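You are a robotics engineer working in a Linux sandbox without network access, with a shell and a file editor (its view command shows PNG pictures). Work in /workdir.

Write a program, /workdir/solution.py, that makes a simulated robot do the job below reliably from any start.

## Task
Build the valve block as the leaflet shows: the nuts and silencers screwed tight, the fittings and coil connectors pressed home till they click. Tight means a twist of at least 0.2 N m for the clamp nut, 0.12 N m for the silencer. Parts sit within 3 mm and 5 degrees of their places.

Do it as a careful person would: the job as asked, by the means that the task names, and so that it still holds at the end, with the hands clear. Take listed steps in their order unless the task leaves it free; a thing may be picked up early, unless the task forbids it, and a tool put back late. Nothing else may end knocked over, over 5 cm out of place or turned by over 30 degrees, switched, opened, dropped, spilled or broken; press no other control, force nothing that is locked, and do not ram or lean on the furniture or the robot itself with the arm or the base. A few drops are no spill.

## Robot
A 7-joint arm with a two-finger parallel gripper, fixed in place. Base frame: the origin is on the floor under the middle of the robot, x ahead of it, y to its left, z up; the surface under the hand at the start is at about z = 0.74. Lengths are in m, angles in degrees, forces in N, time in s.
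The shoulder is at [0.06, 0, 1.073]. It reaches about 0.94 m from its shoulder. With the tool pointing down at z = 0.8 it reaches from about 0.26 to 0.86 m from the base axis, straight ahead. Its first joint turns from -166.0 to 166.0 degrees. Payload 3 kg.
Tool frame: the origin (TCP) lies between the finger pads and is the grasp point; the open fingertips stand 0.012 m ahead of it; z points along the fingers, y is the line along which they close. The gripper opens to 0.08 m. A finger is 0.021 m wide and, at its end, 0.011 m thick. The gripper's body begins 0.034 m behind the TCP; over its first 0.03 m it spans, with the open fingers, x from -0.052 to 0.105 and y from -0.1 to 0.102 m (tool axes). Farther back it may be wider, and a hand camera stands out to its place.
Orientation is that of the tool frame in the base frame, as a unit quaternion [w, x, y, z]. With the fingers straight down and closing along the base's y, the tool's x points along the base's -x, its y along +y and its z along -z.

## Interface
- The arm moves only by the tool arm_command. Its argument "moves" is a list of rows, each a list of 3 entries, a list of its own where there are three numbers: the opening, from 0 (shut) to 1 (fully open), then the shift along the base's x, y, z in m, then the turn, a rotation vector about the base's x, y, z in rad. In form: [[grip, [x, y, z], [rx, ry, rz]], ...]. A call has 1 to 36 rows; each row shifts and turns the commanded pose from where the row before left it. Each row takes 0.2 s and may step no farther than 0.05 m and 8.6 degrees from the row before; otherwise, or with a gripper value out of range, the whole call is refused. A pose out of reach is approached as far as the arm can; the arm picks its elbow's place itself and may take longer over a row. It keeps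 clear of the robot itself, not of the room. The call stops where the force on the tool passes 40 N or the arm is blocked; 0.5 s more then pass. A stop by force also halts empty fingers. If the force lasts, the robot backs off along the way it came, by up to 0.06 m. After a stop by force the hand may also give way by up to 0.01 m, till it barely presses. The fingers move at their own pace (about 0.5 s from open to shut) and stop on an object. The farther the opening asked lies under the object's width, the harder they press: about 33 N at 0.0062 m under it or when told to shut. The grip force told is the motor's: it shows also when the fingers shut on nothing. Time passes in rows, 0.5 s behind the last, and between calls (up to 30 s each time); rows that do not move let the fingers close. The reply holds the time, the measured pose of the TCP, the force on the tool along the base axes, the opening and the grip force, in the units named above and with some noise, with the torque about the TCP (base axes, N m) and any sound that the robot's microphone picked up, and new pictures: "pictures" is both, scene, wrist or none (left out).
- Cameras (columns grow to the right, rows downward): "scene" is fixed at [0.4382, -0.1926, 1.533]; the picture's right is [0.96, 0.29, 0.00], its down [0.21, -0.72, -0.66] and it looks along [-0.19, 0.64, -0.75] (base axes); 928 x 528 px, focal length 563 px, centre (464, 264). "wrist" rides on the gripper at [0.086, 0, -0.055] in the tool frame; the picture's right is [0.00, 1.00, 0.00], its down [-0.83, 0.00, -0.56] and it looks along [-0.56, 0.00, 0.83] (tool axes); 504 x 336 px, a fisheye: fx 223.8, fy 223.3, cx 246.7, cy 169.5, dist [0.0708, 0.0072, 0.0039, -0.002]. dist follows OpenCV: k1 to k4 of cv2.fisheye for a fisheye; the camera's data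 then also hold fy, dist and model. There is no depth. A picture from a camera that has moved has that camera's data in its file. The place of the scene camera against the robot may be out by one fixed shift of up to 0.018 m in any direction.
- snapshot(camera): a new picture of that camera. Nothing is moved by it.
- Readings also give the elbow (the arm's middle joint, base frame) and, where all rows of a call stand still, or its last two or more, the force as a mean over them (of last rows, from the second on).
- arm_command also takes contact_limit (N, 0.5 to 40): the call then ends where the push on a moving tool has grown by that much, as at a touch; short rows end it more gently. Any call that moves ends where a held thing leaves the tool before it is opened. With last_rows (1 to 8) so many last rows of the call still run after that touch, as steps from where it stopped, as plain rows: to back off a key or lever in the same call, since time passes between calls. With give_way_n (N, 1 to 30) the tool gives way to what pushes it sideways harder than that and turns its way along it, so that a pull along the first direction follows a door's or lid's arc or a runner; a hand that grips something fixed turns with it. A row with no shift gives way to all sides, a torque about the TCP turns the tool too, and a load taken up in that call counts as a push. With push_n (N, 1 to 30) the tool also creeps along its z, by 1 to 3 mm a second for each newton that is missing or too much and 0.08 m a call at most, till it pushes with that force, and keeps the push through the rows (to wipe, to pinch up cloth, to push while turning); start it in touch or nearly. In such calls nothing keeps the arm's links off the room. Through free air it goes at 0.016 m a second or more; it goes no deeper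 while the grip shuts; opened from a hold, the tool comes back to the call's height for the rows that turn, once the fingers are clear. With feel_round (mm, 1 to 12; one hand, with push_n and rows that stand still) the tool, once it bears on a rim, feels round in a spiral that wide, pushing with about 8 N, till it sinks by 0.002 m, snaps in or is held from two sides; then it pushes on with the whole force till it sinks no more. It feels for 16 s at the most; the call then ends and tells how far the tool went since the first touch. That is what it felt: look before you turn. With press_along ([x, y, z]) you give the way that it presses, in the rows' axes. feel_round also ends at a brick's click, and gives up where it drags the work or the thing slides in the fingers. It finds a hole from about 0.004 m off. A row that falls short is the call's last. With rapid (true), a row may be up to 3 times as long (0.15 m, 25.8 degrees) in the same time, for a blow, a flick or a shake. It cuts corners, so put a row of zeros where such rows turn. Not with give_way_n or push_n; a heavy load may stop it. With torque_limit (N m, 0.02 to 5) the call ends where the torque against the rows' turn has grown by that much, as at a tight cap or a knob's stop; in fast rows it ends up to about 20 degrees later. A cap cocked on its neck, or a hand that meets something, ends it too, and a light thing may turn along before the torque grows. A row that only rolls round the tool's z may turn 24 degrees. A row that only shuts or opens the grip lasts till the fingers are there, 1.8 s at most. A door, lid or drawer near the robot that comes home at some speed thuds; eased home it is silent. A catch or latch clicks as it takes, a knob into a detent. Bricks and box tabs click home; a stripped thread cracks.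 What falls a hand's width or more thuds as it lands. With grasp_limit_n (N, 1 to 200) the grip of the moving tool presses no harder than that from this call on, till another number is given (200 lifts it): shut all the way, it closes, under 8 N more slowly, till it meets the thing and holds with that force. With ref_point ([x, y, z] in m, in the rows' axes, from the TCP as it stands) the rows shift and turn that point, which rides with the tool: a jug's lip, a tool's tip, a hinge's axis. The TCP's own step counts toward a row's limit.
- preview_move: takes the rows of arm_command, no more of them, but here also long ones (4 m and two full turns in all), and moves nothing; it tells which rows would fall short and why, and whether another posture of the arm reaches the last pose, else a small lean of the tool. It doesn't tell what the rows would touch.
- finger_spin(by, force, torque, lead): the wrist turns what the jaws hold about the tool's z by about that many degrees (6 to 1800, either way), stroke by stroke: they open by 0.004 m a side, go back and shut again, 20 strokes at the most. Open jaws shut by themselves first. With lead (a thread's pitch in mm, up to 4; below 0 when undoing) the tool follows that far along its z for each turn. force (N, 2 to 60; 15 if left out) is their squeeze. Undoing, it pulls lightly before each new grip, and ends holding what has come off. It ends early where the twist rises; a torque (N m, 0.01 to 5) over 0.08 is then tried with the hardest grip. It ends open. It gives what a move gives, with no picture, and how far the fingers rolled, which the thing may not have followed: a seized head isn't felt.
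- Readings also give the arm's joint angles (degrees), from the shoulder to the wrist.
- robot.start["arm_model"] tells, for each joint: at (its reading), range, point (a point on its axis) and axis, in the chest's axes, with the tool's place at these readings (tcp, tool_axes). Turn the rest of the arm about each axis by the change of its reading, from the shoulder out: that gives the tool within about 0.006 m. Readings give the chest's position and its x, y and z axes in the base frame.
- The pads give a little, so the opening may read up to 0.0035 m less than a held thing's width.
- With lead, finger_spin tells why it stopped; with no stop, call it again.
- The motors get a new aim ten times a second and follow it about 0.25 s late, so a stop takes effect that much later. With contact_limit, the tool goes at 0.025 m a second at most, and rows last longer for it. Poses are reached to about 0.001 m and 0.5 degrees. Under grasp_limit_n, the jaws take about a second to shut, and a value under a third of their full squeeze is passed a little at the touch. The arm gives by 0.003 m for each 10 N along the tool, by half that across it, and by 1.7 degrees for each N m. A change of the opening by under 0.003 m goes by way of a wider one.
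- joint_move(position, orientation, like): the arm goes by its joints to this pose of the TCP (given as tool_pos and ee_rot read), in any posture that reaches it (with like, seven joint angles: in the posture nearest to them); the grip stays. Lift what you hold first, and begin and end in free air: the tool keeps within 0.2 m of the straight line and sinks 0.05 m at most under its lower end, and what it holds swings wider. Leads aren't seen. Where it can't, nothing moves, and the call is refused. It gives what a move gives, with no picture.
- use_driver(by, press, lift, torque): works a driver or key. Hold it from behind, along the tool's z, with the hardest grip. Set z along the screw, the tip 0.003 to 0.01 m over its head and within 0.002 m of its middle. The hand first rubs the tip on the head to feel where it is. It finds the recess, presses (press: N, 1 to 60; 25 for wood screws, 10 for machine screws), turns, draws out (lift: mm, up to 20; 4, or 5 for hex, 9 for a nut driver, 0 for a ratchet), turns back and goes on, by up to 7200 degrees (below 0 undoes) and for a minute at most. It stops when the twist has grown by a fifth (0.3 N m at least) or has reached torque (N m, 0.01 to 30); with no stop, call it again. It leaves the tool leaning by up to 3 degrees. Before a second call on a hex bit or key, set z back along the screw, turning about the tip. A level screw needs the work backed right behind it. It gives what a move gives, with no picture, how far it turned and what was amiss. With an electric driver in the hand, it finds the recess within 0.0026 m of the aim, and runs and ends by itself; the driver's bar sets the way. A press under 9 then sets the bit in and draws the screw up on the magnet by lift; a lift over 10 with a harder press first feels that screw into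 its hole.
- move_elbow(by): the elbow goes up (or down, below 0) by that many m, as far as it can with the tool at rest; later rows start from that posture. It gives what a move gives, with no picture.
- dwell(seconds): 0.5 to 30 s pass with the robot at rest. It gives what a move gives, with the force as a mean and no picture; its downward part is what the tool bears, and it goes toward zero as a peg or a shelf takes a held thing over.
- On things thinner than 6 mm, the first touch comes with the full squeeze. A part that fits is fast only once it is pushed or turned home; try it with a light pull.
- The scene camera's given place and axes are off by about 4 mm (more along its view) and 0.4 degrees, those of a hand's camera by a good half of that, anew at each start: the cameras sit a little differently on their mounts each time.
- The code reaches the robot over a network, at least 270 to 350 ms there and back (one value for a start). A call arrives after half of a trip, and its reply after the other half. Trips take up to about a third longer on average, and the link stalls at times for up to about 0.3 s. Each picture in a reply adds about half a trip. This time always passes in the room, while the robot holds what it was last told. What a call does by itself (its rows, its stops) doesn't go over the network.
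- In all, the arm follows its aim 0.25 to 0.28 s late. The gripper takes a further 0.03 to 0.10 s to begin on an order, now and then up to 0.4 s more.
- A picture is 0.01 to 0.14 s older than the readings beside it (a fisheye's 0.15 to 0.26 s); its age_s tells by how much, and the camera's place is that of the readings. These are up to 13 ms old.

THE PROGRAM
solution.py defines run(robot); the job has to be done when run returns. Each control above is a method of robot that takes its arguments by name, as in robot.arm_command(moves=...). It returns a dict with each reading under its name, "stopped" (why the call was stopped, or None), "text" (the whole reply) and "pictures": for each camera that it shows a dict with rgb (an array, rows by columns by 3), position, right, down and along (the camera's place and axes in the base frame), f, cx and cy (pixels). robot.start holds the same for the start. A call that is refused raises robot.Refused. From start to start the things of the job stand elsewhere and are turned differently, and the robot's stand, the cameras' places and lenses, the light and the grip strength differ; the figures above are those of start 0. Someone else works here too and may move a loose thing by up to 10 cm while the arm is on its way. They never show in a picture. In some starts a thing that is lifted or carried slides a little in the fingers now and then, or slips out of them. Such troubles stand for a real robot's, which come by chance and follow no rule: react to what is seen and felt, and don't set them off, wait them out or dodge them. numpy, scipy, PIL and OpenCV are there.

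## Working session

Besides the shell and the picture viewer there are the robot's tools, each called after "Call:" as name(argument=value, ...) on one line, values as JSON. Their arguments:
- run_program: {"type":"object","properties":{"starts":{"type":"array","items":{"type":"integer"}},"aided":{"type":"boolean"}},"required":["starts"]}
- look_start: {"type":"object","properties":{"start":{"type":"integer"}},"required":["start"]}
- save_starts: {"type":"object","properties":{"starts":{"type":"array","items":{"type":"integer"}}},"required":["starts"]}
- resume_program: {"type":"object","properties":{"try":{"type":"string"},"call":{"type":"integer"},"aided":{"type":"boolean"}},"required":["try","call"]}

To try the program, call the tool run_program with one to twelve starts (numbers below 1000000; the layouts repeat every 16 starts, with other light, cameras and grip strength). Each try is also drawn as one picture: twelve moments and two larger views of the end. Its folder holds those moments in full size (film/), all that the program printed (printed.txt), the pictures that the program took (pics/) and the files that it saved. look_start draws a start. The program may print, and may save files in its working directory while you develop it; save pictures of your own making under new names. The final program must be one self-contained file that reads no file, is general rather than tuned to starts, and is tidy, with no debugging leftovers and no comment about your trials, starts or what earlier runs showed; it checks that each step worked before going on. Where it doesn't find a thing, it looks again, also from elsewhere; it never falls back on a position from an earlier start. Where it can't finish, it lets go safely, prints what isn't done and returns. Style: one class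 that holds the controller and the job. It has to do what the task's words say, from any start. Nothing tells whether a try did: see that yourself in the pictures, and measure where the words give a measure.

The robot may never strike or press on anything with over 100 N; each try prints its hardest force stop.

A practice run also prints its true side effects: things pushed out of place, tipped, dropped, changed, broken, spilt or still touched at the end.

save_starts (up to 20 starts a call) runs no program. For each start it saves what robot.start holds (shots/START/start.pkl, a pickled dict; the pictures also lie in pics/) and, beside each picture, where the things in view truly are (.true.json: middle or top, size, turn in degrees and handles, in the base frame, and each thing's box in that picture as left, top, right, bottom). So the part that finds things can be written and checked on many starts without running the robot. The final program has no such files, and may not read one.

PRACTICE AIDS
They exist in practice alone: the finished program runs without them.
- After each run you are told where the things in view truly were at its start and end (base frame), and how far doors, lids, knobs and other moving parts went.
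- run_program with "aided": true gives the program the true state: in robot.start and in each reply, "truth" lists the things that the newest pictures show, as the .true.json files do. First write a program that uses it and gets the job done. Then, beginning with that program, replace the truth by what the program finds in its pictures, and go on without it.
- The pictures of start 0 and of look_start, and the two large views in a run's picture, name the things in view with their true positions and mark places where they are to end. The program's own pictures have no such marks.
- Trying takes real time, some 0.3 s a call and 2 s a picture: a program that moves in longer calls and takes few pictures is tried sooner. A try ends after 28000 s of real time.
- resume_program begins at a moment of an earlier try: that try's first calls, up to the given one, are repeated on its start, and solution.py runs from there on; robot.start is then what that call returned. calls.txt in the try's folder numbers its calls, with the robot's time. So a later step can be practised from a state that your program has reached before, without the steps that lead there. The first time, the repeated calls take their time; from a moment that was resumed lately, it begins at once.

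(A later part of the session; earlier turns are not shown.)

```bash
cd /workdir; cat src/h_job.py
```

```text
class ValveBlockJob:
    """The controller and the job. A RuntimeError stands for a mishap, after which the table is looked over anew."""

    def __init__(self, robot):
        self.robot, self.now = robot, robot.start
        self.aim, self.opening = self.tool, 1000 * self.now['width']
        self.arm = make_arm(robot.start)
        self.chance = np.random.default_rng(0)
        self.mount, self.table, self.voids = np.eye(4), None, []
        self.held, self.grasp, self.first_grasp = None, None, None
        self.width, self.clicked = 0.0, False
        self.seats, self.step = make_seats(), 1
        kinds = make_handlings()
        self.things = [Record(name=name, shape=shape, kind=kinds.get(name), pose=None, seat=None, failures=[])
                       for name, shape in make_shapes().items()
                       for _ in range(max(1, sum(seat.name == name for seat in self.seats)))]
        self.leaflet, self.manifold = self.things[:2]

    # Moving

    @property
    def tool(self):
        return tool_pose(self.now)

    @property
    def joints(self):
        return np.array(self.now['joint angles'])

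    def call(self, control, **arguments):
        """Works a control and returns why it stopped, if it did."""
        try:
            self.now = getattr(self.robot, control)(**arguments)
        except self.robot.Refused as refusal:
            raise RuntimeError(f'{control} was refused: {refusal}') from refusal
        heard = str(self.now.get('heard'))
        self.clicked = (self.clicked or 'snap' in heard or 'click' in heard) and 'pop' not in heard
        if self.held and 1000 * self.now['width'] < self.width - 6:
            part, self.held, self.aim = self.held, None, self.tool
            raise RuntimeError(f'the {part.name} slipped out of the fingers')
        return self.now['stopped']

    def glide(self, goal, speed=120.0, turning=40.0, least_rows=1, **limits):
        """Moves the tool along a straight line and returns whether one of the given limits stopped it."""
        way, swing = goal[:3, 3] - self.aim[:3, 3], spin(self.aim, goal)
        rows = max(least_rows, int(np.ceil(max(length(way) / speed, length(swing) / turning) / 0.2)))
        row = [min(self.opening / 80, 1.0), (way / rows / 1000).tolist(), np.radians(swing / rows).tolist()]
        for first in range(0, rows, 36):
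            stopped = self.call('arm_command', moves=[row] * min(36, rows - first), **limits)
            if stopped:
                break
        lag = self.tool[:3, 3] - goal[:3, 3]
        if 'push_n' in limits:
            self.aim = self.tool if stopped else shift(z=lag[2] - GIVE * self.now['force'][2]) @ goal
        elif stopped and 'contact_limit' in limits:
            share = 1 + way @ lag / (way @ way + 1e-6)
            self.aim = stepped(self.aim, share * way, np.clip(share, 0, 1) * swing)
        elif stopped or length(lag) > 15:
            self.aim = self.tool
            raise RuntimeError(stopped or 'the arm fell short')
        else:
            self.aim = goal
        return bool(stopped)

    def creep(self, goal, speed=25.0, force=4.0):
        """Moves the tool gently where nothing should be in the way."""
        if self.glide(goal, speed, contact_limit=force) and length(self.aim[:3, 3] - goal[:3, 3]) > 2:
            raise RuntimeError('the hand met something')

    def grip(self, opening):
        self.opening = opening
        self.glide(self.aim)

    def swing(self, goal, joints):
        position = (goal[:3, 3] + TABLE_HEIGHT * Z) / 1000
        orientation = np.roll(Rotation.from_matrix(goal[:3, :3]).as_quat(), 1)
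        stopped = self.call('joint_move', position=position.tolist(), orientation=orientation.tolist(),
                            like=joints.tolist())
        self.aim = self.tool if stopped else goal
        if stopped:
            raise RuntimeError(stopped)

    def go(self, goal, above=0.0, opening=None):
        """Takes the hand up, across and down to a height above a goal, clear of all that is known."""
        if self.held:
            points = np.r_[releasing_hand(self.width), apply(inv(self.grasp), self.held.shape.edges.points)]
        else:
            points = hand_points(round(self.opening), round(self.opening))
        ground, stop = self.ground(), shift(z=above) @ goal
        joints, costs = postures(self.arm, ground, goal[None])
        if costs[0] == np.inf:
            raise RuntimeError('a goal is out of reach')
        tools, joints = plan_route(self.arm, ground, np.array([self.aim, goal]), np.r_[[self.joints], joints],
                                   max(self.aim[2, 3], stop[2, 3]), points, apply(self.table.pose, 100 * Y))
        if tools[0, 2, 3] > self.aim[2, 3] + 1:
            self.glide(tools[0])
        for tool, posture in zip(tools[1:], joints[1:]):
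            self.swing(tool, posture)
        if opening not in (None, self.opening) or self.aim[2, 3] > stop[2, 3] + 1:
            self.opening = self.opening if opening is None else opening
            self.glide(stop, 80)

    def feel(self):
        """The mean upward force on the tool."""
        self.call('dwell', seconds=1)
        return self.now['force'][2]

    def push(self, force, **feeling):
        """Presses down till the force is borne or a click is heard."""
        for _ in range(4):
            stopped = self.glide(self.aim, least_rows=6, push_n=force, press_along=[0, 0, -1], **feeling)
            if stopped or self.clicked or self.now['force'][2] > 0.6 * force:
                return

    def roll(self, degrees, way=np.zeros(3), pace=23, **limits):
        """Rolls the tool about its own axis, by the pace in each row, and returns how far it got."""
        rows, before, swing = int(abs(degrees) // pace) + 1, self.tool, self.aim[:3, 2] * degrees
        row = [self.opening / 80, (way / rows / 1000).tolist(), np.radians(swing / rows).tolist()]
        if self.call('arm_command', moves=[row] * rows, **limits):
            self.aim = self.tool
            if not limits:
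                raise RuntimeError(self.now['stopped'])
            return (spin(self.tool, before)[2] + 10) % 360 - 10
        self.aim = stepped(self.aim, way, swing)
        if 'push_n' in limits:
            self.aim[2, 3] = self.tool[2, 3] - GIVE * limits['push_n']
        return degrees

    def ease_off(self):
        if self.now['force'][2] > 2:
            self.glide(shift(z=GIVE * self.now['force'][2]) @ self.aim, 10)

    def let_go(self):
        """Takes the push off, opens the fingers a little and draws them up clear."""
        self.held = None
        self.ease_off()
        self.grip(self.width + RELEASE_GAP)
        self.glide(shift(z=25) @ self.aim, 30)

    # Knowing where things are

    def scenery(self, *left_out):
        """Solids and pose of each thing whose place is known."""
        for thing in self.things:
            if thing.seat:
                thing.pose = self.manifold.pose @ thing.seat.place
        if self.held:
            self.held.pose = self.tool @ inv(self.grasp)
        return [(thing.shape.solids, thing.pose) for thing in self.things
                if thing.pose is not None and not any(thing is other for other in left_out)]

    def ground(self, *left_out, step=0):
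        """The map of what the hand must keep clear of, with the seats up to a step of the leaflet filled."""
        solids = {thing.name: thing.shape.solids for thing in self.things}
        coming = [(solids[seat.name], self.manifold.pose @ seat.place) for seat in self.seats
                  if seat.step <= step and not seat.part]
        room_itself = [(self.table.walls, self.table.pose), (self.arm.column, np.eye(4))]
        return make_ground(self.table, room_itself + self.scenery(self.held, *left_out) + coming)

    def loose_parts(self):
        return [thing for thing in self.things if thing.kind and not thing.seat and thing.pose is not None]

    def expect(self, views, *left_out):
        for view in views:
            expect(view, [(self.table.solids, self.table.pose)] + self.scenery(*left_out))

    def look(self):
        view = make_view(self.robot.snapshot(camera='wrist')['pictures']['wrist'], self.mount)
        view.masks = [(hand_solids(round(1000 * self.now['width']))[:5], self.tool)]
        self.expect([view])
        read_colours(view, view.expected == SHADE['table'])
        return view

    def look_from(self, tools):
        """Views from those of the tool poses that can be reached."""
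        ground, hand = self.ground(), hand_points(80, 80)
        costs = rate(self.arm, ground, np.array([tools]), [hand])[0]
        views = []
        for tool in np.array(tools)[costs < 10]:
            self.go(tool)
            views.append(self.look())
        return views

    def look_round(self, part, views):
        """Adds close views of a part from other sides."""
        middle = apply(part.pose, part.shape.middle)
        tools = down(*middle, np.arange(0, 360, 20), [[0], [20], [40]]).reshape(-1, 4, 4) @ shift(z=-100)
        eyes = apply(tools, apply(inv(self.tool), views[-1].pose[:3, 3]))
        costs = rate(self.arm, self.ground(), tools[None], [hand_points(80, 80)])[0]
        costs += length(spin(self.aim, tools)) / 40
        for solids, pose in self.scenery(part):
            costs += 10 * ~in_sight(solids, apply(inv(pose), np.tile(middle, (len(eyes), 1))), apply(inv(pose), eyes))
        for _ in range(2):
            costs += 20 * (1 - length(eyes - views[-1].pose[:3, 3]) / 110).clip(0)
            views += self.look_from([tools[costs.argmin()]])

    def refit(self, thing, views, reach=1.5):
        """Corrects a thing's place on the table, and returns whether the views bear it out."""
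        self.expect(views, thing)
        spread = slides(thing.shape, reach) * [1, 1, 0, 0, 0, 1]
        match = settle(thing.shape, thing.pose[None], views, spread, self.chance)
        if match.quality > thing.shape.doubt and match.seen > 0.15:
            thing.pose = untwisted(thing.shape, match.pose, thing.pose)
            return True
        return False

    def refit_manifold(self, view):
        """Follows the manifold as it creeps, by its own edges and those of the parts that are done."""
        done = [seat for seat in self.seats if seat.done]
        solids = self.manifold.shape.solids + [solid(body.colour, apply(seat.place, body.corners))
                                               for seat in done for body in seat.part.shape.solids]
        block = Record(solids=solids, edges=edge_points(solids, 3), middle=self.manifold.shape.middle)
        for reach in 0, 3:
            if reach and not self.refit(self.manifold, [view], reach):
                raise RuntimeError('the manifold is not where it was')
            self.expect([view], self.manifold, *(seat.part for seat in done))
            self.manifold.pose, _, share = align(block, self.manifold.pose, [view], (1.5, 1.5, 0, 0, 0, 0.6),
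                                                 spans=(6, 4, 3, 2, 1.5))
            if share > 0.52:
                return

    def refit_held(self, view, trusted=True):
        """Corrects the grasp by how the held part is seen: much as it was taken, or slid between the fingers."""
        part, taken = self.held, self.tool @ inv(self.first_grasp)
        self.expect([view], part)
        snug, slid = (settle(part.shape, taken[None], [view], np.array(spread), self.chance, self.tool)
                      for spread in ((0.4, 0.2, 1.5, 0.2, 0.5, 0.2), (2, 0.3, 4, 0.5, 7, 0.5)))
        has_slid = slid.quality > max((1.2 if trusted else 1) * snug.quality, part.shape.doubt)
        self.grasp = inv(untwisted(part.shape, (slid if has_slid else snug).pose, taken)) @ self.tool
        if has_slid:
            self.first_grasp = self.grasp

    def find(self, thing, views):
        """Searches the views for a thing, on the table or lying loose in a seat, and enters it in them."""
        matches = search(thing.shape, views, self.table, self.scenery(thing) + self.voids, self.chance)
        matches += [self.in_seat(thing.shape, seat, views, thing.kind.rest)
                    for seat in self.open_seats(thing) if seat.step <= self.step]
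        matches = [match for match in matches if match.quality > thing.shape.doubt and match.seen > 0.3]
        if matches:
            thing.pose = max(matches, key=lambda match: match.merit).pose
            for view in views:
                paint(view, thing.shape.solids, thing.pose)

    def find_manifold(self, views):
        """Searches the views for the manifold, whatever is seated on it."""
        block = self.manifold, *(seat.part for seat in self.seats)
        self.expect(views, *block)
        matches = search(self.manifold.shape, views, self.table, self.scenery(*block), self.chance)
        best = max(matches, key=lambda match: match.merit, default=None)
        if best and best.quality > 0.7 * self.manifold.shape.doubt:
            self.manifold.pose = best.pose

    def overview(self, spread=0.0):
        """Views of the whole table; with a spread, from places and directions that differ at random."""
        places = [(0, 115, 90), (-0.24, 115, 90), (-0.21, 245, 115), (0.28, 245, 70), (0.24, 115, 90)]
        places = places + spread * self.chance.uniform(-1, 1, (5, 3)) * (0.17, 70, 60)
        return self.look_from([self.table.pose @ down(x * self.table.width, y, 215, yaw) for x, y, yaw in places])

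    def survey(self, views):
        """Finds everything afresh, and looks again from elsewhere while something is missing."""
        for _ in range(3):
            moved = not self.refit(self.manifold, views)
            for thing in self.things[2:]:
                if not thing.seat and thing is not self.held:
                    thing.pose = None
            if moved:
                self.find_manifold(views)
            self.expect(views)
            for thing in self.things:
                if thing.pose is None:
                    self.find(thing, views)
            if all(thing.pose is not None for thing in self.things):
                break
            views, self.voids = views[-5:] + self.overview(1.0), []
        self.voids = []

    def come_over_table(self):
        """Finds the table in the scene camera's picture and brings the arm over it with the elbow on top."""
        view = make_view(self.robot.snapshot(camera='scene')['pictures']['scene'])
        self.table = find_table([view], [pale_blue(view)], self.arm.pivots[0])
        goal = apply(self.table.pose, np.array([0, 115, 280]))
        for _ in range(6):
            roll = 0 if abs(self.joints[2]) < 60 else self.arm.limits[6].mean() - self.joints[6]
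            try:
                self.glide(shift(*goal - self.aim[:3, 3]) @ self.aim @ turn(Z, np.clip(roll, -60, 60)))
            except RuntimeError:
                self.aim = self.tool
            if length(goal - self.aim[:3, 3]) < 20 and abs(self.joints[2]) < 60:
                return
            self.call('move_elbow', by=0.3)
< truncated lines 292-332 >
...part)
            match = identify(part.shape, part.pose, views, self.chance)
        if match.quality < part.shape.doubt or match.seen < 0.4:
            self.voids.append((part.shape.solids, part.pose))
            raise RuntimeError(f'the {part.name} is not where it was')
        part.pose = match.pose

    # Choosing what to do

    def open_seats(self, part):
        return [seat for seat in self.seats if seat.name == part.name and not seat.part]

    def seat_poses(self, part):
        places = np.array([seat.place for seat in self.open_seats(part)])
        return (self.manifold.pose @ places[:, None] @ part.kind.twins).reshape(-1, 4, 4)

    def plan_seating(self, part, pose, ground):
        plan = plan_move(self.arm, ground, part, pose, self.seat_poses(part), lean=part.kind.lean)
        plan.seats = True
        return plan

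    def plan_parking(self, part, ground):
        plan = plan_move(self.arm, ground, part, part.pose, *parking_places(self.arm, ground, self.table, part))
        plan.seats, plan.cost = False, plan.cost + 12
        return plan

    def plan(self, part, *left_out):
        """How to take a part: straight to its seat if it is due and that goes well, else to an open place."""
        ground, plans = self.ground(part, *left_out), []
        if self.open_seats(part)[0].step == self.step:
            plans.append(self.plan_seating(part, part.pose, ground))
        if not plans or plans[0].cost > 22:
            plans.append(self.plan_parking(part, ground))
        return min(plans, key=lambda plan: plan.cost)

    def will_be_shut_in(self, part):
        """Whether the parts of the present step, once seated, would keep the hand from a later one."""
        if self.open_seats(part)[0].step <= self.step or length(part.pose[:2, 3] - self.manifold.pose[:2, 3]) > 260:
            return False
        ground = self.ground(*self.loose_parts(), step=self.step)
        return plan_move(self.arm, ground, part, part.pose).cost > 14

    def choose(self):
        """The part to move next: the easiest that is due, or else a neighbour that is in the way of one."""
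        due = [part for part in self.loose_parts() if self.open_seats(part)[0].step == self.step]
        if not due:
            raise RuntimeError('a part is missing')
        best = min((self.plan(part) for part in due), key=lambda plan: plan.cost)
        if best.cost < np.inf:
            return best
        for part, other in product(due, self.loose_parts()):
            near = length(apply(part.pose, part.shape.corners) - other.pose[:3, 3]).min() < 130
            if near and other is not part and self.plan(part, other).cost < np.inf:
                plan = self.plan(other)
                if plan.cost < np.inf:
                    return plan
        raise RuntimeError(f'no way to take hold of the {due[0].name}')

    # Handling parts

    def take(self, part, grasp):
        self.held, self.grasp, self.first_grasp = part, grasp, grasp

    def pick(self, plan):
        """Takes a part as planned, aiming by a last picture."""
        part = plan.part
        self.go(plan.start @ plan.grasp, 30, plan.opening)
        part.pose = plan.start
        if not self.refit(part, [self.look()]) or length(part.pose[:3, 3] - plan.start[:3, 3]) > 6:
            raise RuntimeError(f'the {part.name} is not where it was')
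        goal, self.width = part.pose @ plan.grasp, plan.width
        part.failures.append(goal)
        self.glide(shift(z=24) @ goal, 25)
        self.creep(goal)
        self.grip(0)
        if not -4.5 < 1000 * self.now['width'] - plan.width < 2:
            self.grip(plan.opening)
            raise RuntimeError(f'the fingers did not close squarely on the {part.name}')
        error = inv(goal) @ self.tool
        self.take(part, plan.grasp @ shift(error[0, 3], 0, error[2, 3]))
        if self.glide(shift(z=12) @ self.aim, 25, contact_limit=10):
            for seat in self.open_seats(part):
                if length((self.manifold.pose @ seat.place - part.pose)[:3, 3]) < 3 + part.kind.rest:
                    return self.leave_in(seat)
            self.let_go()
            raise RuntimeError(f'the {part.name} is caught')
        part.failures.pop()

    def park(self):
        """Sets the held part down at an open place from which it can be taken well."""
        part, ground = self.held, self.ground()
        places, costs = parking_places(self.arm, ground, self.table, part)
        costs += rate(self.arm, ground, (places @ self.grasp)[None], [releasing_hand(self.width)])[0]
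        later, options = self.ground(step=self.open_seats(part)[0].step - 1), []
        for index in np.argsort(costs)[:10]:
            if costs[index] < min(options, default=(np.inf,))[0] - 6:
                options.append((costs[index] + min(self.plan_seating(part, places[index], later).cost, 30), index))
        if not options:
            raise RuntimeError(f'no place to set the {part.name} down')
        place = places[min(options)[1]]
        self.go(place @ self.grasp, 20)
        self.refit_held(self.look())
        self.glide(shift(z=6) @ place @ self.grasp, 25, contact_limit=3)
        self.glide(shift(z=-3) @ place @ self.grasp, 6, contact_limit=2)
        self.let_go()
        part.pose = place

    def holds_fast(self):
        """Tries what is between the fingers with a light pull."""
        before = self.aim
        self.glide(shift(z=GIVE * self.feel() + 1.8) @ self.aim, 5)
        fast = self.feel() < -2.5
        self.glide(before, 5)
        return fast

    def press_home(self, target):
        """Lowers the held part into its seat and presses it; returns whether it went in."""
        kind, self.clicked = self.held.kind, False
        sunk = target[2, 3] + kind.rest + min(4, (kind.entry - kind.rest) / 2)
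        if not self.glide(shift(z=kind.entry + 3) @ target, 15, contact_limit=4):
            self.glide(shift(z=-3) @ target, 10, contact_limit=4)
        self.push(kind.push)
        if self.tool[2, 3] > sunk and not self.clicked:
            self.push(kind.push, feel_round=3)
            self.push(kind.push)
        if self.tool[2, 3] < sunk and kind.clicks and not self.clicked:
            self.push(1.8 * kind.push)
            return self.clicked or self.holds_fast()
        return self.clicked or self.tool[2, 3] < sunk

    def leave_in(self, seat):
        """Lets go of the held part in a seat and looks whether it stays there."""
        part = self.held
        seat.part, seat.done, part.seat = part, not part.kind.thread, seat
        self.let_go()
        if seat.done:
            self.check_seated([seat], [self.look()])

    def insert(self):
        """Carries the held part to a seat and presses it in."""
        part, poses = self.held, self.seat_poses(self.held)
        costs = rate(self.arm, self.ground(), (poses @ self.grasp)[None], [releasing_hand(self.width)])[0]
        if costs.min() == np.inf:
            return self.park()
        seat = self.open_seats(part)[costs.argmin() // len(part.kind.twins)]
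        place = inv(self.manifold.pose) @ poses[costs.argmin()]
        self.go(self.manifold.pose @ place @ self.grasp, max(95 - place[2, 3], 35))
        for attempt in range(4):
            view = self.look()
            self.refit_manifold(view)
            self.refit_held(view, trusted=attempt < 2)
            target = self.manifold.pose @ place @ self.grasp
            if attempt and self.press_home(target):
                return self.leave_in(seat)
            clear = shift(z=part.kind.entry + 14) @ target
            self.ease_off()
            if not attempt:
                self.glide(clear, 40, 20)
            elif self.glide(raised(self.aim, clear[2, 3]), 20, contact_limit=10):
                return self.leave_in(seat)
        self.park()
        raise RuntimeError(f'the {part.name} does not go in')

    def in_seat(self, shape, seat, views, slack):
        """How well the views show a part in a seat, or raised by up to some slack."""
        poses = shift(z=np.linspace(0, slack, 3)) @ self.manifold.pose @ seat.place
        return settle(shape, poses, views, np.r_[0.5, 0.5, 0.7, 0, 0, 0.5], self.chance)

    def vacate(self, seat):
        seat.part.seat = None
        seat.part, seat.done = None, False

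    def check_seated(self, seats, views):
        """Frees a seat whose part is not seen in it."""
        for seat in seats:
            part = seat.part
            self.expect(views, part)
            match = self.in_seat(part.shape, seat, views, 0 if seat.done else part.kind.rest)
            if match.seen > 0.45 and match.quality < 0.45 * part.shape.doubt:
                self.vacate(seat)
                raise RuntimeError(f'the {seat.name} is not in its seat')

    def screwing_arc(self, seat, width):
        """The tool pose from which the hand can roll farthest round a seat, and how far that is."""
        over = self.manifold.pose @ seat.place @ down(0, 0, seat.part.kind.thread.height, 0)
        ground, tools = self.ground(seat.part), over @ turn(Z, [0, 120, 240])
        joints, costs = postures(self.arm, ground, tools)
        off_middle = joints[costs.argmin(), 6] - self.arm.limits[6].mean()
        tools = tools[costs.argmin()] @ turn(Z, np.arange(-140, 141, 4) - off_middle)
        ends = np.flatnonzero(np.diff(np.r_[0, room(ground, tools, releasing_hand(width)) > 1, 0])).reshape(-1, 2)
        if not len(ends):
            raise RuntimeError(f'no room to turn the {seat.name}')
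        first, beyond = max(ends, key=np.ptp)
        spare = max(beyond - first - 60, 0) // 2
        return tools[first + spare], 4 * (beyond - first - 1 - 2 * spare)

    def tighten(self, thread, arc, twists):
        """Turns on in small steps, noting the twist after each, while it is there but not yet enough."""
        rolled = 0
        while rolled + STEP < arc and not is_tight(thread, twists):
            yielding = (0.12 * np.multiply(self.now['force'], (1, 1, 2))).clip(-0.6, 0.6)
            rolled += self.roll(STEP, yielding, pace=3)
            twists.append(self.now['torque'][2])
            if len(twists) > 4 and max(twists[-5:]) < 0.075:
                twists.clear()
                break
        return rolled

    def stroke(self, thread, span, twists):
        """One turn of the hand: briskly while the part runs freely, in steps once it has seated."""
        rolled = 0
        for _ in range(4):
            if not twists and rolled + STEP < span:
                rolled += self.roll(span - rolled, pace=16, push_n=3, torque_limit=0.6 * thread.needed + 0.02)
            rolled += self.tighten(thread, span - rolled, twists)
        return rolled

    def unscrew(self, seat, start, span):
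        """Turns a part back to the start of its thread."""
        for _ in range(int(seat.turned // span) + 2):
            self.grip(self.width + RELEASE_GAP)
            self.roll(span, start[:3, 3] - self.aim[:3, 3])
            self.grip(0)
            self.roll(-span, pace=16)
        seat.turned = 0.0

    def screw(self, seat):
        """Turns a part stroke by stroke till it is tight."""
        part, thread, self.width = seat.part, seat.part.kind.thread, seat.part.kind.widths[0]
        self.go(self.screwing_arc(seat, self.width)[0], 30, self.width + 12)
        view = self.look()
        self.refit_manifold(view)
        self.check_seated([seat], [view])
        start, span = self.screwing_arc(seat, self.width)
        self.creep(start)
        twists, backed_off = [], False
        for _ in range(int(1.5 * thread.run / span) + 8):
            self.grip(0)
            if not -4.5 < 1000 * self.now['width'] - self.width < 2:
                self.let_go()
                raise RuntimeError(f'the fingers did not close squarely on the {seat.name}')
            rolled = self.stroke(thread, span, twists)
            seat.turned += rolled
            if is_tight(thread, twists) and (backed_off or seat.turned > 0.5 * thread.run):
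                seat.done, seat.twist = True, max(twists)
                return self.let_go()
            self.grip(self.width + RELEASE_GAP)
            self.roll(-rolled, start[:3, 3] - self.aim[:3, 3])
            if is_tight(thread, twists):
                self.unscrew(seat, start, span)
                twists, backed_off = [], True
        self.grip(0)
        if self.holds_fast():
            self.let_go()
        else:
            self.vacate(seat)
            self.take(part, inv(shift(z=part.kind.rest) @ part.pose) @ self.tool)
        raise RuntimeError(f'the {seat.name} does not come tight')

    # The job

    def move(self, plan):
        """Inspects a part, plans again by what is seen, and takes it up."""
        part = plan.part
        self.inspect(part, plan.start @ plan.grasp, plan.opening)
        plan = self.plan(part)
        if plan.cost < np.inf:
            self.pick(plan)
        if self.held:
            self.insert() if plan.seats else self.park()

    def advance(self):
        """Does the next piece of work."""
        waiting = [seat for seat in self.seats if not seat.done]
        loose = [seat for seat in waiting if seat.part]
        if self.held:
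            self.insert() if self.open_seats(self.held)[0].step == self.step else self.park()
        elif loose:
            self.screw(loose[0])
        elif waiting[0].step > self.step:
            self.step = waiting[0].step
            for part in self.loose_parts():
                if self.will_be_shut_in(part):
                    plan = self.plan(part)
                    if plan.cost < np.inf:
                        self.move(plan)
        else:
            self.move(self.choose())

    def build(self):
        self.come_over_table()
        self.get_bearings()
        mishaps, confused = 0, False
        for _ in range(80):
            try:
                if confused:
                    self.glide(shift(z=20) @ self.aim, 30)
                    self.survey(self.overview(0.3))
                    confused = False
                if all(seat.done for seat in self.seats):
                    return
                self.advance()
            except RuntimeError as mishap:
                print(f'{mishap}; looking again')
                mishaps, confused = mishaps + 1, True
                if mishaps > 10:
                    raise

    def finish(self):
        """Builds the block, leaves the hand empty and clear, and tells what is not done."""
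        try:
            self.build()
        except RuntimeError as mishap:
            print(f'Giving up: {mishap}')
        try:
            if self.held:
                self.park()
            self.glide(raised(self.aim, 180))
        except RuntimeError as mishap:
            print(f'While drawing back: {mishap}')
        missing = [seat.name for seat in self.seats if not seat.done]
        print('Not done: ' + ', '.join(missing) if missing else 'The valve block is built.')


def run(robot):
    ValveBlockJob(robot).finish()
```

```bash
cd /workdir; sed -n 288,336p src/h_job.py; cat src/f_arm.py src/g_plan.py
```

```text
                self.aim = self.tool
            if length(goal - self.aim[:3, 3]) < 20 and abs(self.joints[2]) < 60:
                return
            self.call('move_elbow', by=0.3)
        raise RuntimeError('the arm does not come over the table')

    def get_bearings(self):
        """Finds the manifold, calibrates the hand's camera on it, then measures the table and finds the parts."""
        views = []
        for attempt in range(4):
            views = self.overview(min(attempt, 1))
            self.leaflet.pose = None
            self.expect(views)
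            self.find(self.leaflet, views)
            self.find(self.manifold, views)
            if self.manifold.pose is not None:
                break
        else:
            raise RuntimeError('the manifold is not in sight')
        x, y = self.manifold.pose[:2, 3] - self.arm.pivots[0, :2]
        frame = shift(*self.manifold.pose[:3, 3]) @ turn(Z, np.degrees(np.arctan2(y, x)))
        close = self.look_from([frame @ down(*place) for place in (
            (0, -30, 120, -85), (30, 0, 120, 0), (60, 0, 130, 0, -25), (-30, 0, 130, 0, 25), (0, 30, 120, 85))])
        self.expect(views + close, self.manifold)
        self.manifold.pose, self.mount, share = align(
            self.manifold.shape, self.manifold.pose, views + close, (10, 10, 0, 0, 0, 2),
            spans=(12, 8, 6, 4, 3, 2, 1.5, 1.5), mount=(4, 4, 4, 0.5, 0.5, 0.5))
        if share < 0.5:
            raise RuntimeError('the views of the manifold do not agree')
        for view in views:
            view.pose = view.given @ self.mount
        masks = [(view.fit[SHADE['table']].reshape(view.rim.shape) > 0.6) & (view.depth > 150) for view in views]
        self.table = find_table(views, masks, self.arm.pivots[0])
        self.refit(self.leaflet, views, 5)
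        self.survey(views)

    def inspect(self, part, tool, opening):
        """Looks closely at how a part lies."""
        self.go(tool, max(100 - tool[2, 3], 60), opening)
        views = [self.look()]
        self.expect(views, part)
        match = identify(part.shape, part.pose, views, self.chance)
        if not stands(match.pose) or not stands(part.pose):
            self.look_round(part, views)
            self.expect(views, part)
            match = identify(part.shape, part.pose, views, self.chance)
        if match.quality < part.shape.doubt or match.seen < 0.4:
            self.voids.append((part.shape.solids, part.pose))
            raise RuntimeError(f'the {part.name} is not where it was')


# The arm

def tool_pose(reading):
    pose = shift(*np.multiply(reading['tool_pos'], 1000) - TABLE_HEIGHT * Z)
    pose[:3, :3] = Rotation.from_quat(np.roll(reading['ee_rot'], -1)).as_matrix()
    return pose


def make_arm(start):
    """The arm's joints at the start, their useful ranges, and points that enclose its wrist and its column."""
    model = start['arm_model']
    pivots = (np.array(model['point']) + start['chest position']) * 1000 - TABLE_HEIGHT * Z
    axes, limits = unit(np.array(model['axis'])), np.array(model['range'])
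    limits[3, 0] = 32  # the elbow is straight well before its limit
    balls = pivots[5], pivots[5] + 75 * axes[5], pivots[6] - 90 * axes[6]
    return Record(rest=np.array(model['at']), limits=limits, pivots=pivots, axes=axes, tool=tool_pose(start),
                  wrist=np.concatenate([middle + 58 * SIGHTS for middle in balls]),
                  column=[rod('unknown', 115, 0, pivots[0, 2] + 70, *pivots[0, :2])])


def links(arm, joints):
    """How each link has moved since the start, for each set of joint angles."""
    turns = (joints - arm.rest)[..., None] * arm.axes
    moves = motion(np.concatenate([0 * turns, turns], -1))
    moves[..., :3, 3] = arm.pivots - np.einsum('njab,jb->nja', moves[..., :3, :3], arm.pivots)
    for joint in range(1, 7):
        moves[:, joint] = moves[:, joint - 1] @ moves[:, joint]
    return moves


def solve(arm, tools, joints):
    """Joint angles near the given ones that reach the tool poses, with the third joint kept as it is."""
    joints, free = joints + np.zeros((len(tools), 7)), [0, 1, 3, 4, 5, 6]
    for _ in range(12):
        moves = links(arm, joints)
        reached = moves[:, 6] @ arm.tool
        miss = np.c_[tools[:, :3, 3] - reached[:, :3, 3], 300 * np.radians(spin(reached, tools))]
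        if abs(miss).max() < 0.3:
            break
        axes = np.einsum('njab,jb->nja', moves[..., :3, :3], arm.axes)
        pivots = np.einsum('njab,jb->nja', moves[..., :3, :3], arm.pivots) + moves[..., :3, 3]
        effects = np.concatenate([np.cross(axes, reached[:, None, :3, 3] - pivots), 300 * axes], 2)[:, free]
        step = np.linalg.solve(effects @ effects.swapaxes(1, 2) + 100 * np.eye(6), effects @ miss[..., None])[..., 0]
        joints[:, free] += np.degrees(step / np.maximum(1, abs(step).max(1, keepdims=True) / 0.5))
        joints[:, :6] = joints[:, :6].clip(*arm.limits[:6].T)
    return joints, length(miss) < 1


def strain(arm, joints):
    """A cost that grows toward the joints' limits."""
    margins = np.minimum(joints - arm.limits[:, 0], arm.limits[:, 1] - joints)
    costs = 3 * ((1 - margins / 25).clip(0) ** 2).sum(1) + (joints[:, 4] / 70) ** 2
    return np.where(margins.min(1) > 5, costs + abs(joints[:, 6] - arm.limits[6].mean()) / 300, np.inf)


# Keeping clear

CELL = 1.5
MAX_LEAN = 63
MARGINS = 1.5, 3, 4.5, 7.5, 12
ROOM_COSTS = np.array([np.inf, 12, 4, 1.5, 0.5, 0])


def make_ground(table, obstacles):
    """Height map round the table, grown by each margin, and how much bare table there is round each cell."""
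    border = round(150 / CELL)
    frame = shift(table.width / 2 + border * CELL, border * CELL) @ inv(table.pose)
    heights = np.zeros((round(table.depth / CELL) + 2 * border, round(table.width / CELL) + 2 * border), np.float32)
    for solids, pose in obstacles:
        local = frame @ pose
        for body in solids:
            corners = apply(local, body.corners)[:, 1::-1] / CELL
            low, high = np.int32([corners.min(0), corners.max(0) + 2]).clip(0, heights.shape)
            window = slice(low[0], high[0]), slice(low[1], high[1])
            rows, columns = np.mgrid[window]
            eyes = apply(inv(local), np.dstack([columns * CELL, rows * CELL, np.full(rows.shape, 1000)]))
            heights[window] = np.maximum(heights[window], 1000 - entry(body, eyes, -local[None, 2:3, :3]))
    layers = []
    for margin in MARGINS:
        disc = np.uint8(np.hypot(*np.mgrid[-8:9, -8:9]) < margin / CELL + 0.5)
        layers.append(cv2.dilate(heights + (heights > 0) * np.float32(max(0.6 * margin - 1.5, 0)), disc) + 1.5)
    bare = np.pad(np.uint8(heights == 0)[border:-border, border:-border], border)
    return Record(frame=frame, size=heights.shape, layers=np.reshape(layers, (len(MARGINS), -1)),
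                  space=CELL * cv2.distanceTransform(bare, cv2.DIST_L2, 5).ravel())


def cells(ground, poses, points):
    """Map cells and heights of points that are carried to each of the poses."""
    local = np.float32(ground.frame @ poses)
    across, along, height = np.moveaxis(local[..., :3, :3] @ np.float32(points.T) + local[..., :3, 3:], -2, 0)
    rows, columns = np.int32(along / CELL + 0.5), np.int32(across / CELL + 0.5)
    return rows.clip(0, ground.size[0] - 1) * ground.size[1] + columns.clip(0, ground.size[1] - 1), height


def room(ground, poses, points):
    """For each pose, how many of the margins all the points keep."""
    index, height = cells(ground, poses, points)
    near = np.nonzero(height < ground.layers[-1].take(index))
    kept = np.full(len(poses), len(MARGINS))
    np.minimum.at(kept, near[0], (height[near] > ground.layers[:, index[near]]).sum(0))
    return kept


@lru_cache(64)
def hand_points(narrow, wide):
    """Points on the hand as its fingers go from one opening to another."""
    solids = hand_solids(narrow)[:4] + hand_solids(wide)
    return np.r_[edge_points(solids[:8], 3).points, face_points(solids[:8], 1000).points,
                 edge_points(solids[8:], 6).points, face_points(solids[8:], 2000).points]


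def lean_costs(downness, limit):
    lean = np.degrees(np.arccos(downness.clip(-1, 1)))
    return np.where(lean < limit, (lean / 20) ** 2 + 0.6 * (lean > 7), np.inf)


def raised(poses, height):
    return shift(z=(height - poses[..., 2, 3]).clip(0)) @ poses


def postures(arm, ground, tools):
    """The best joint angles for each tool pose, which is to be reached from above, and their costs."""
    wrist = tools[:, :3, 3] - 200 * tools[:, :3, 2] - arm.pivots[0]
    bearing = np.degrees(np.arctan2(wrist[:, 1], wrist[:, 0]))
    yaw = np.degrees(np.arctan2(-tools[:, 0, 1] - tools[:, 1, 0], tools[:, 1, 1] - tools[:, 0, 0]))
    best, costs, middle = np.zeros((len(tools), 7)), np.full(len(tools), np.inf), arm.limits[6].mean()
    for swivel, bend, penalty in (0, 45, 0), (0, -15, 1), (30, 25, 2.5), (-30, 25, 2.5):
        rows = np.flatnonzero((costs > penalty + 1) & (length(wrist) < 810))
        if not len(rows):
            break
        guess = np.tile([-swivel, 25.0, swivel, 120, 0, bend, 0], (len(rows), 1))
        guess[:, [0, 6]] += np.c_[bearing, bearing - yaw][rows]
        low, reached = solve(arm, tools[rows], guess)
        low[:, 6] = (low[:, 6] - middle + 180) % 360 - 180 + middle
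        high, also_reached = solve(arm, raised(tools[rows], 140), low)
        cost = penalty + sum(strain(arm, joints) + ROOM_COSTS[room(ground, links(arm, joints)[:, 5], arm.wrist)]
                             for joints in (low, high)) / 2
        better = reached & also_reached & (abs(high - low).max(1) < 35) & (cost < costs[rows])
        best[rows[better]], costs[rows[better]] = low[better], cost[better]
    return best, costs


def rate(arm, ground, tools, hands, lean=MAX_LEAN):
    """Costs of tool poses, a row of them for each hand; infinite where it touches or is out of reach."""
    costs = lean_costs(-tools[..., 2, 2], lean)
    for row, poses, points in zip(costs, tools, hands):
        row[row < np.inf] += ROOM_COSTS[room(ground, poses[row < np.inf], points)]
    costs[costs < np.inf] += postures(arm, ground, tools[costs < np.inf])[1]
    return costs


def plan_route(arm, ground, ends, end_joints, lowest, points, hub):
    """Low tool poses and their joint angles, by which the arm can swing from above one end to above the other."""
    wanted = max(room(ground, raised(ends, 500), points).min(), 1)
    heights = [lowest] + [height for height in (60, 80, 100, 115, 130, 150, 180, 220, 280) if height > lowest]
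    detours = (), ((0, 0.35),), ((1, 0.35),), ((0, 0.35), (1, 0.35)), ((0, 0.9), (1, 0.9))
    for height, detour in sorted(product(heights, detours), key=lambda way: way[0] + 45 * len(way[1])):
        stops = (0, 0), *detour, (1, 0)
        tools = raised(np.array([shift(*pull * (hub - ends[end, :3, 3])[:2]) @ ends[end] for end, pull in stops]), height)
        joints, reached = solve(arm, tools, end_joints[[end for end, _ in stops]])
        if reached[1:].all() and strain(arm, joints[1:]).max() < np.inf:
            moves = links(arm, np.concatenate([np.linspace(one, other, 3 + int(abs(other - one).sum() / 2))
                                               for one, other in zip(joints, joints[1:])]))
            path = shift(z=-10) @ moves[:, 6] @ arm.tool
            if (path[:, 2, 3].min() > height - 50 and room(ground, moves[:, 5], arm.wrist).min() > 0
                    and room(ground, path, points).min() >= wanted):
                return tools, joints
    raise RuntimeError('no clear way for the hand')


# Grasps

RELEASE_GAP = 7
STEP = 8  # the turn between two readings of the twist


def handling(holds, symmetry, entry, push, rest=0, lean=33, steady=True, clicks=False, thread=None):
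    """How a kind of part is grasped and seated.

    Each hold is a heading of the fingers, a width, the middle of the contact and a cost. The part looks the
    same after a turn by its symmetry. It meets its seat at the entry height and, pushed, sinks to its rest.
    """
    pad_spots = (0, 7, 0), (0, 3, 1), (0, 9.5, 2), (5, 7, 2), (-5, 7, 2), (5, 9.5, 3), (-5, 9.5, 3)
    heading, width, x, y, z, cost, flip, tilt, aside, ahead, off_middle, gap, tight = np.array([
        (*hold, flip, tilt, *spot, *gap) for hold, flip, tilt, spot, gap
        in product(holds, (0, 180), range(-180, 180, 10), pad_spots, ((16, 0), (9, 2.5)))]).T
    return Record(grasps=down(x, y, z, heading + flip, tilt) @ shift(-aside, 0, -ahead), widths=width,
                  openings=width + gap, costs=cost + off_middle + tight, twins=turn(Z, np.arange(0, 360, symmetry)),
                  entry=entry, push=push, rest=rest, lean=lean, steady=steady, clicks=clicks, thread=thread)


def make_handlings():
    """A thread has the degrees it runs, the tool's height over the seat, the twist needed and the twist aimed at."""
    block = [(0, 56, 0, 0, 15, 0.5)] + [(90, 22, 0, y, 16, 1 + abs(y) / 8) for y in (-12, 0, 12)]
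    valve = handling(block + [(0, 20.9, 0, 17.3, 33.5, 0), (90, 20.8, 0, 17.3, 33.5, 2)], 360, 8, 12)
    return {
        'silencer': handling([(0, 24.4, 0, 0, 19, 0)], 15, 7, 4, 3, MAX_LEAN, steady=False,
                             thread=Record(run=1060, height=29, needed=0.12, aim=0.17)),
        'fitting': handling([(0, 14, 0, 0, 19.5, 0), (0, 14, 0, 0, 24, 1)], 15, 9, 10, 0, MAX_LEAN,
                            steady=False, clicks=True),
        'red valve': valve, 'green valve': valve, 'blue valve': valve,
        'blanking block': handling(block, 180, 8, 12),
        'clamp bar': handling([(0, 16, x, 0, 7, abs(x) / 12) for x in (0, 9, 16, 23, -16, 35, -35, 50, -50)],
                              180, 23, 10, lean=12),
        'nut': handling([(0, 26.8, 0, 0, 8, 0)], 15, 14, 4, 6, MAX_LEAN,
                        thread=Record(run=2100, height=18, needed=0.2, aim=0.29)),
        'connector': handling([(0, 21.6, 0, 0, 12, 0)], 90, 7, 10, clicks=True),
    }


def is_tight(thread, twists):
    """Whether the twist has twice passed its aim, or is as much as the fingers can give before they slip."""
    return (sum(twist > thread.aim for twist in twists) > 1
            or len(twists) > (12 if max(twists, default=0) > 1.2 * thread.needed else 40))


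def make_seats():
    """The places on the manifold, with the leaflet's steps that fill them."""
    steps = ([('silencer', *port, 24) for port in SILENCER_PORTS],
             [('fitting', *port, 22) for port in FITTING_PORTS],
             [(name, x, 16, BLOCK_TOP) for name, x in STATIONS.items()],
             [('clamp bar', 0, 10, 57.5)],
             [('nut', *stud, 67.5) for stud in STUDS],
             [('connector', x, 33.3, BLOCK_TOP + 40) for name, x in STATIONS.items() if 'valve' in name])
    return [Record(name=name, place=shift(*place), step=number, part=None, done=False, turned=0.0, twist=None)
            for number, step in enumerate(steps, 2) for name, *place in step]


def fits_in_hand(part, index):
    """Whether a grasp leaves the part touched by the pads alone."""
    kind = part.kind
    points = hand_points(round(kind.widths[index] + 4), round(kind.openings[index]))
    points = apply(kind.grasps[index], points[length(points) < 130])
    return all((points @ body.planes[:, :3].T + body.planes[:, 3]).max(1).min() > 1.2 for body in part.shape.solids)


def releasing_hand(width):
    return hand_points(round(width), round(width + RELEASE_GAP))


def plan_move(arm, ground, part, pose, goals=None, extras=0.0, lean=MAX_LEAN):
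    """The cheapest grasp that works where a part lies and, if there are goals, at one of them."""
    kind, starts = part.kind, pose @ part.kind.twins
    bounds = kind.costs + lean_costs(-kind.grasps[:, :3, 2] @ starts[:, 2, :3].T, MAX_LEAN).min(1)
    if goals is not None:
        bounds += (lean_costs(-kind.grasps[:, :3, 2] @ goals[:, 2, :3].T, lean) + extras).min(1, initial=np.inf)
    best = Record(part=part, cost=np.inf)
    order = np.argsort(bounds)
    for batch in np.split(order, range(24, len(order), 24)):
        batch = batch[bounds[batch] < best.cost - 0.7]
        if not len(batch):
            break
        hands = [hand_points(round(kind.widths[index]), round(kind.openings[index])) for index in batch]
        tools = starts @ kind.grasps[batch, None]
        picks = rate(arm, ground, tools, hands)
        for failed in part.failures:
            picks += 8 * ((length(tools[..., :3, 3] - failed[:3, 3]) < 8) & (abs(tools[..., :3, 1] @ failed[:3, 1]) > 0.9))
        costs = kind.costs[batch] + picks.min(1)
        fit = np.flatnonzero(costs < best.cost)
        if goals is not None and len(fit):
            hands = [releasing_hand(width) for width in kind.widths[batch[fit]]]
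            costs[fit] += (rate(arm, ground, goals @ kind.grasps[batch[fit], None], hands, lean) + extras).min(1)
        for row in np.argsort(costs):
            if costs[row] < best.cost and fits_in_hand(part, batch[row]):
                best = Record(part=part, cost=costs[row], start=starts[picks[row].argmin()],
                              grasp=kind.grasps[batch[row]], width=kind.widths[batch[row]],
                              opening=kind.openings[batch[row]])
    return best


def parking_places(arm, ground, table, part):
    """Open places on the table for each way a part can rest and head, with costs that favour it upright."""
    across, along = np.meshgrid(np.linspace(-0.4, 0.4, 21) * table.width, np.arange(40, 0.7 * table.depth, 25))
    spots = (table.pose @ shift(across.T, along.T)).reshape(3, -1, 4, 4)
    awkward = ((length(spots[..., :2, 3] - arm.pivots[0, :2]) - 520) / 120) ** 2
    outline = part.shape.edges.points[::len(part.shape.edges.points) // 40]
    places, costs = [], []
    for rest, yaw in product(part.shape.rests, range(0, 360, 30)):
        poses = spots @ turn(Z, yaw) @ rest
        space = ground.space[cells(ground, poses, outline)[0]].min(-1)
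        crowding = np.where(space > 10, 250 / (space + 1), np.inf) + awkward
        places += list(poses[range(3), crowding.argmin(1)])
        costs += list(crowding.min(1) + 25 * (1 - rest[2, 2]) + 40 * (rest[2, 2] > 0.9 and not part.kind.steady))
    return np.array(places), np.array(costs)
```

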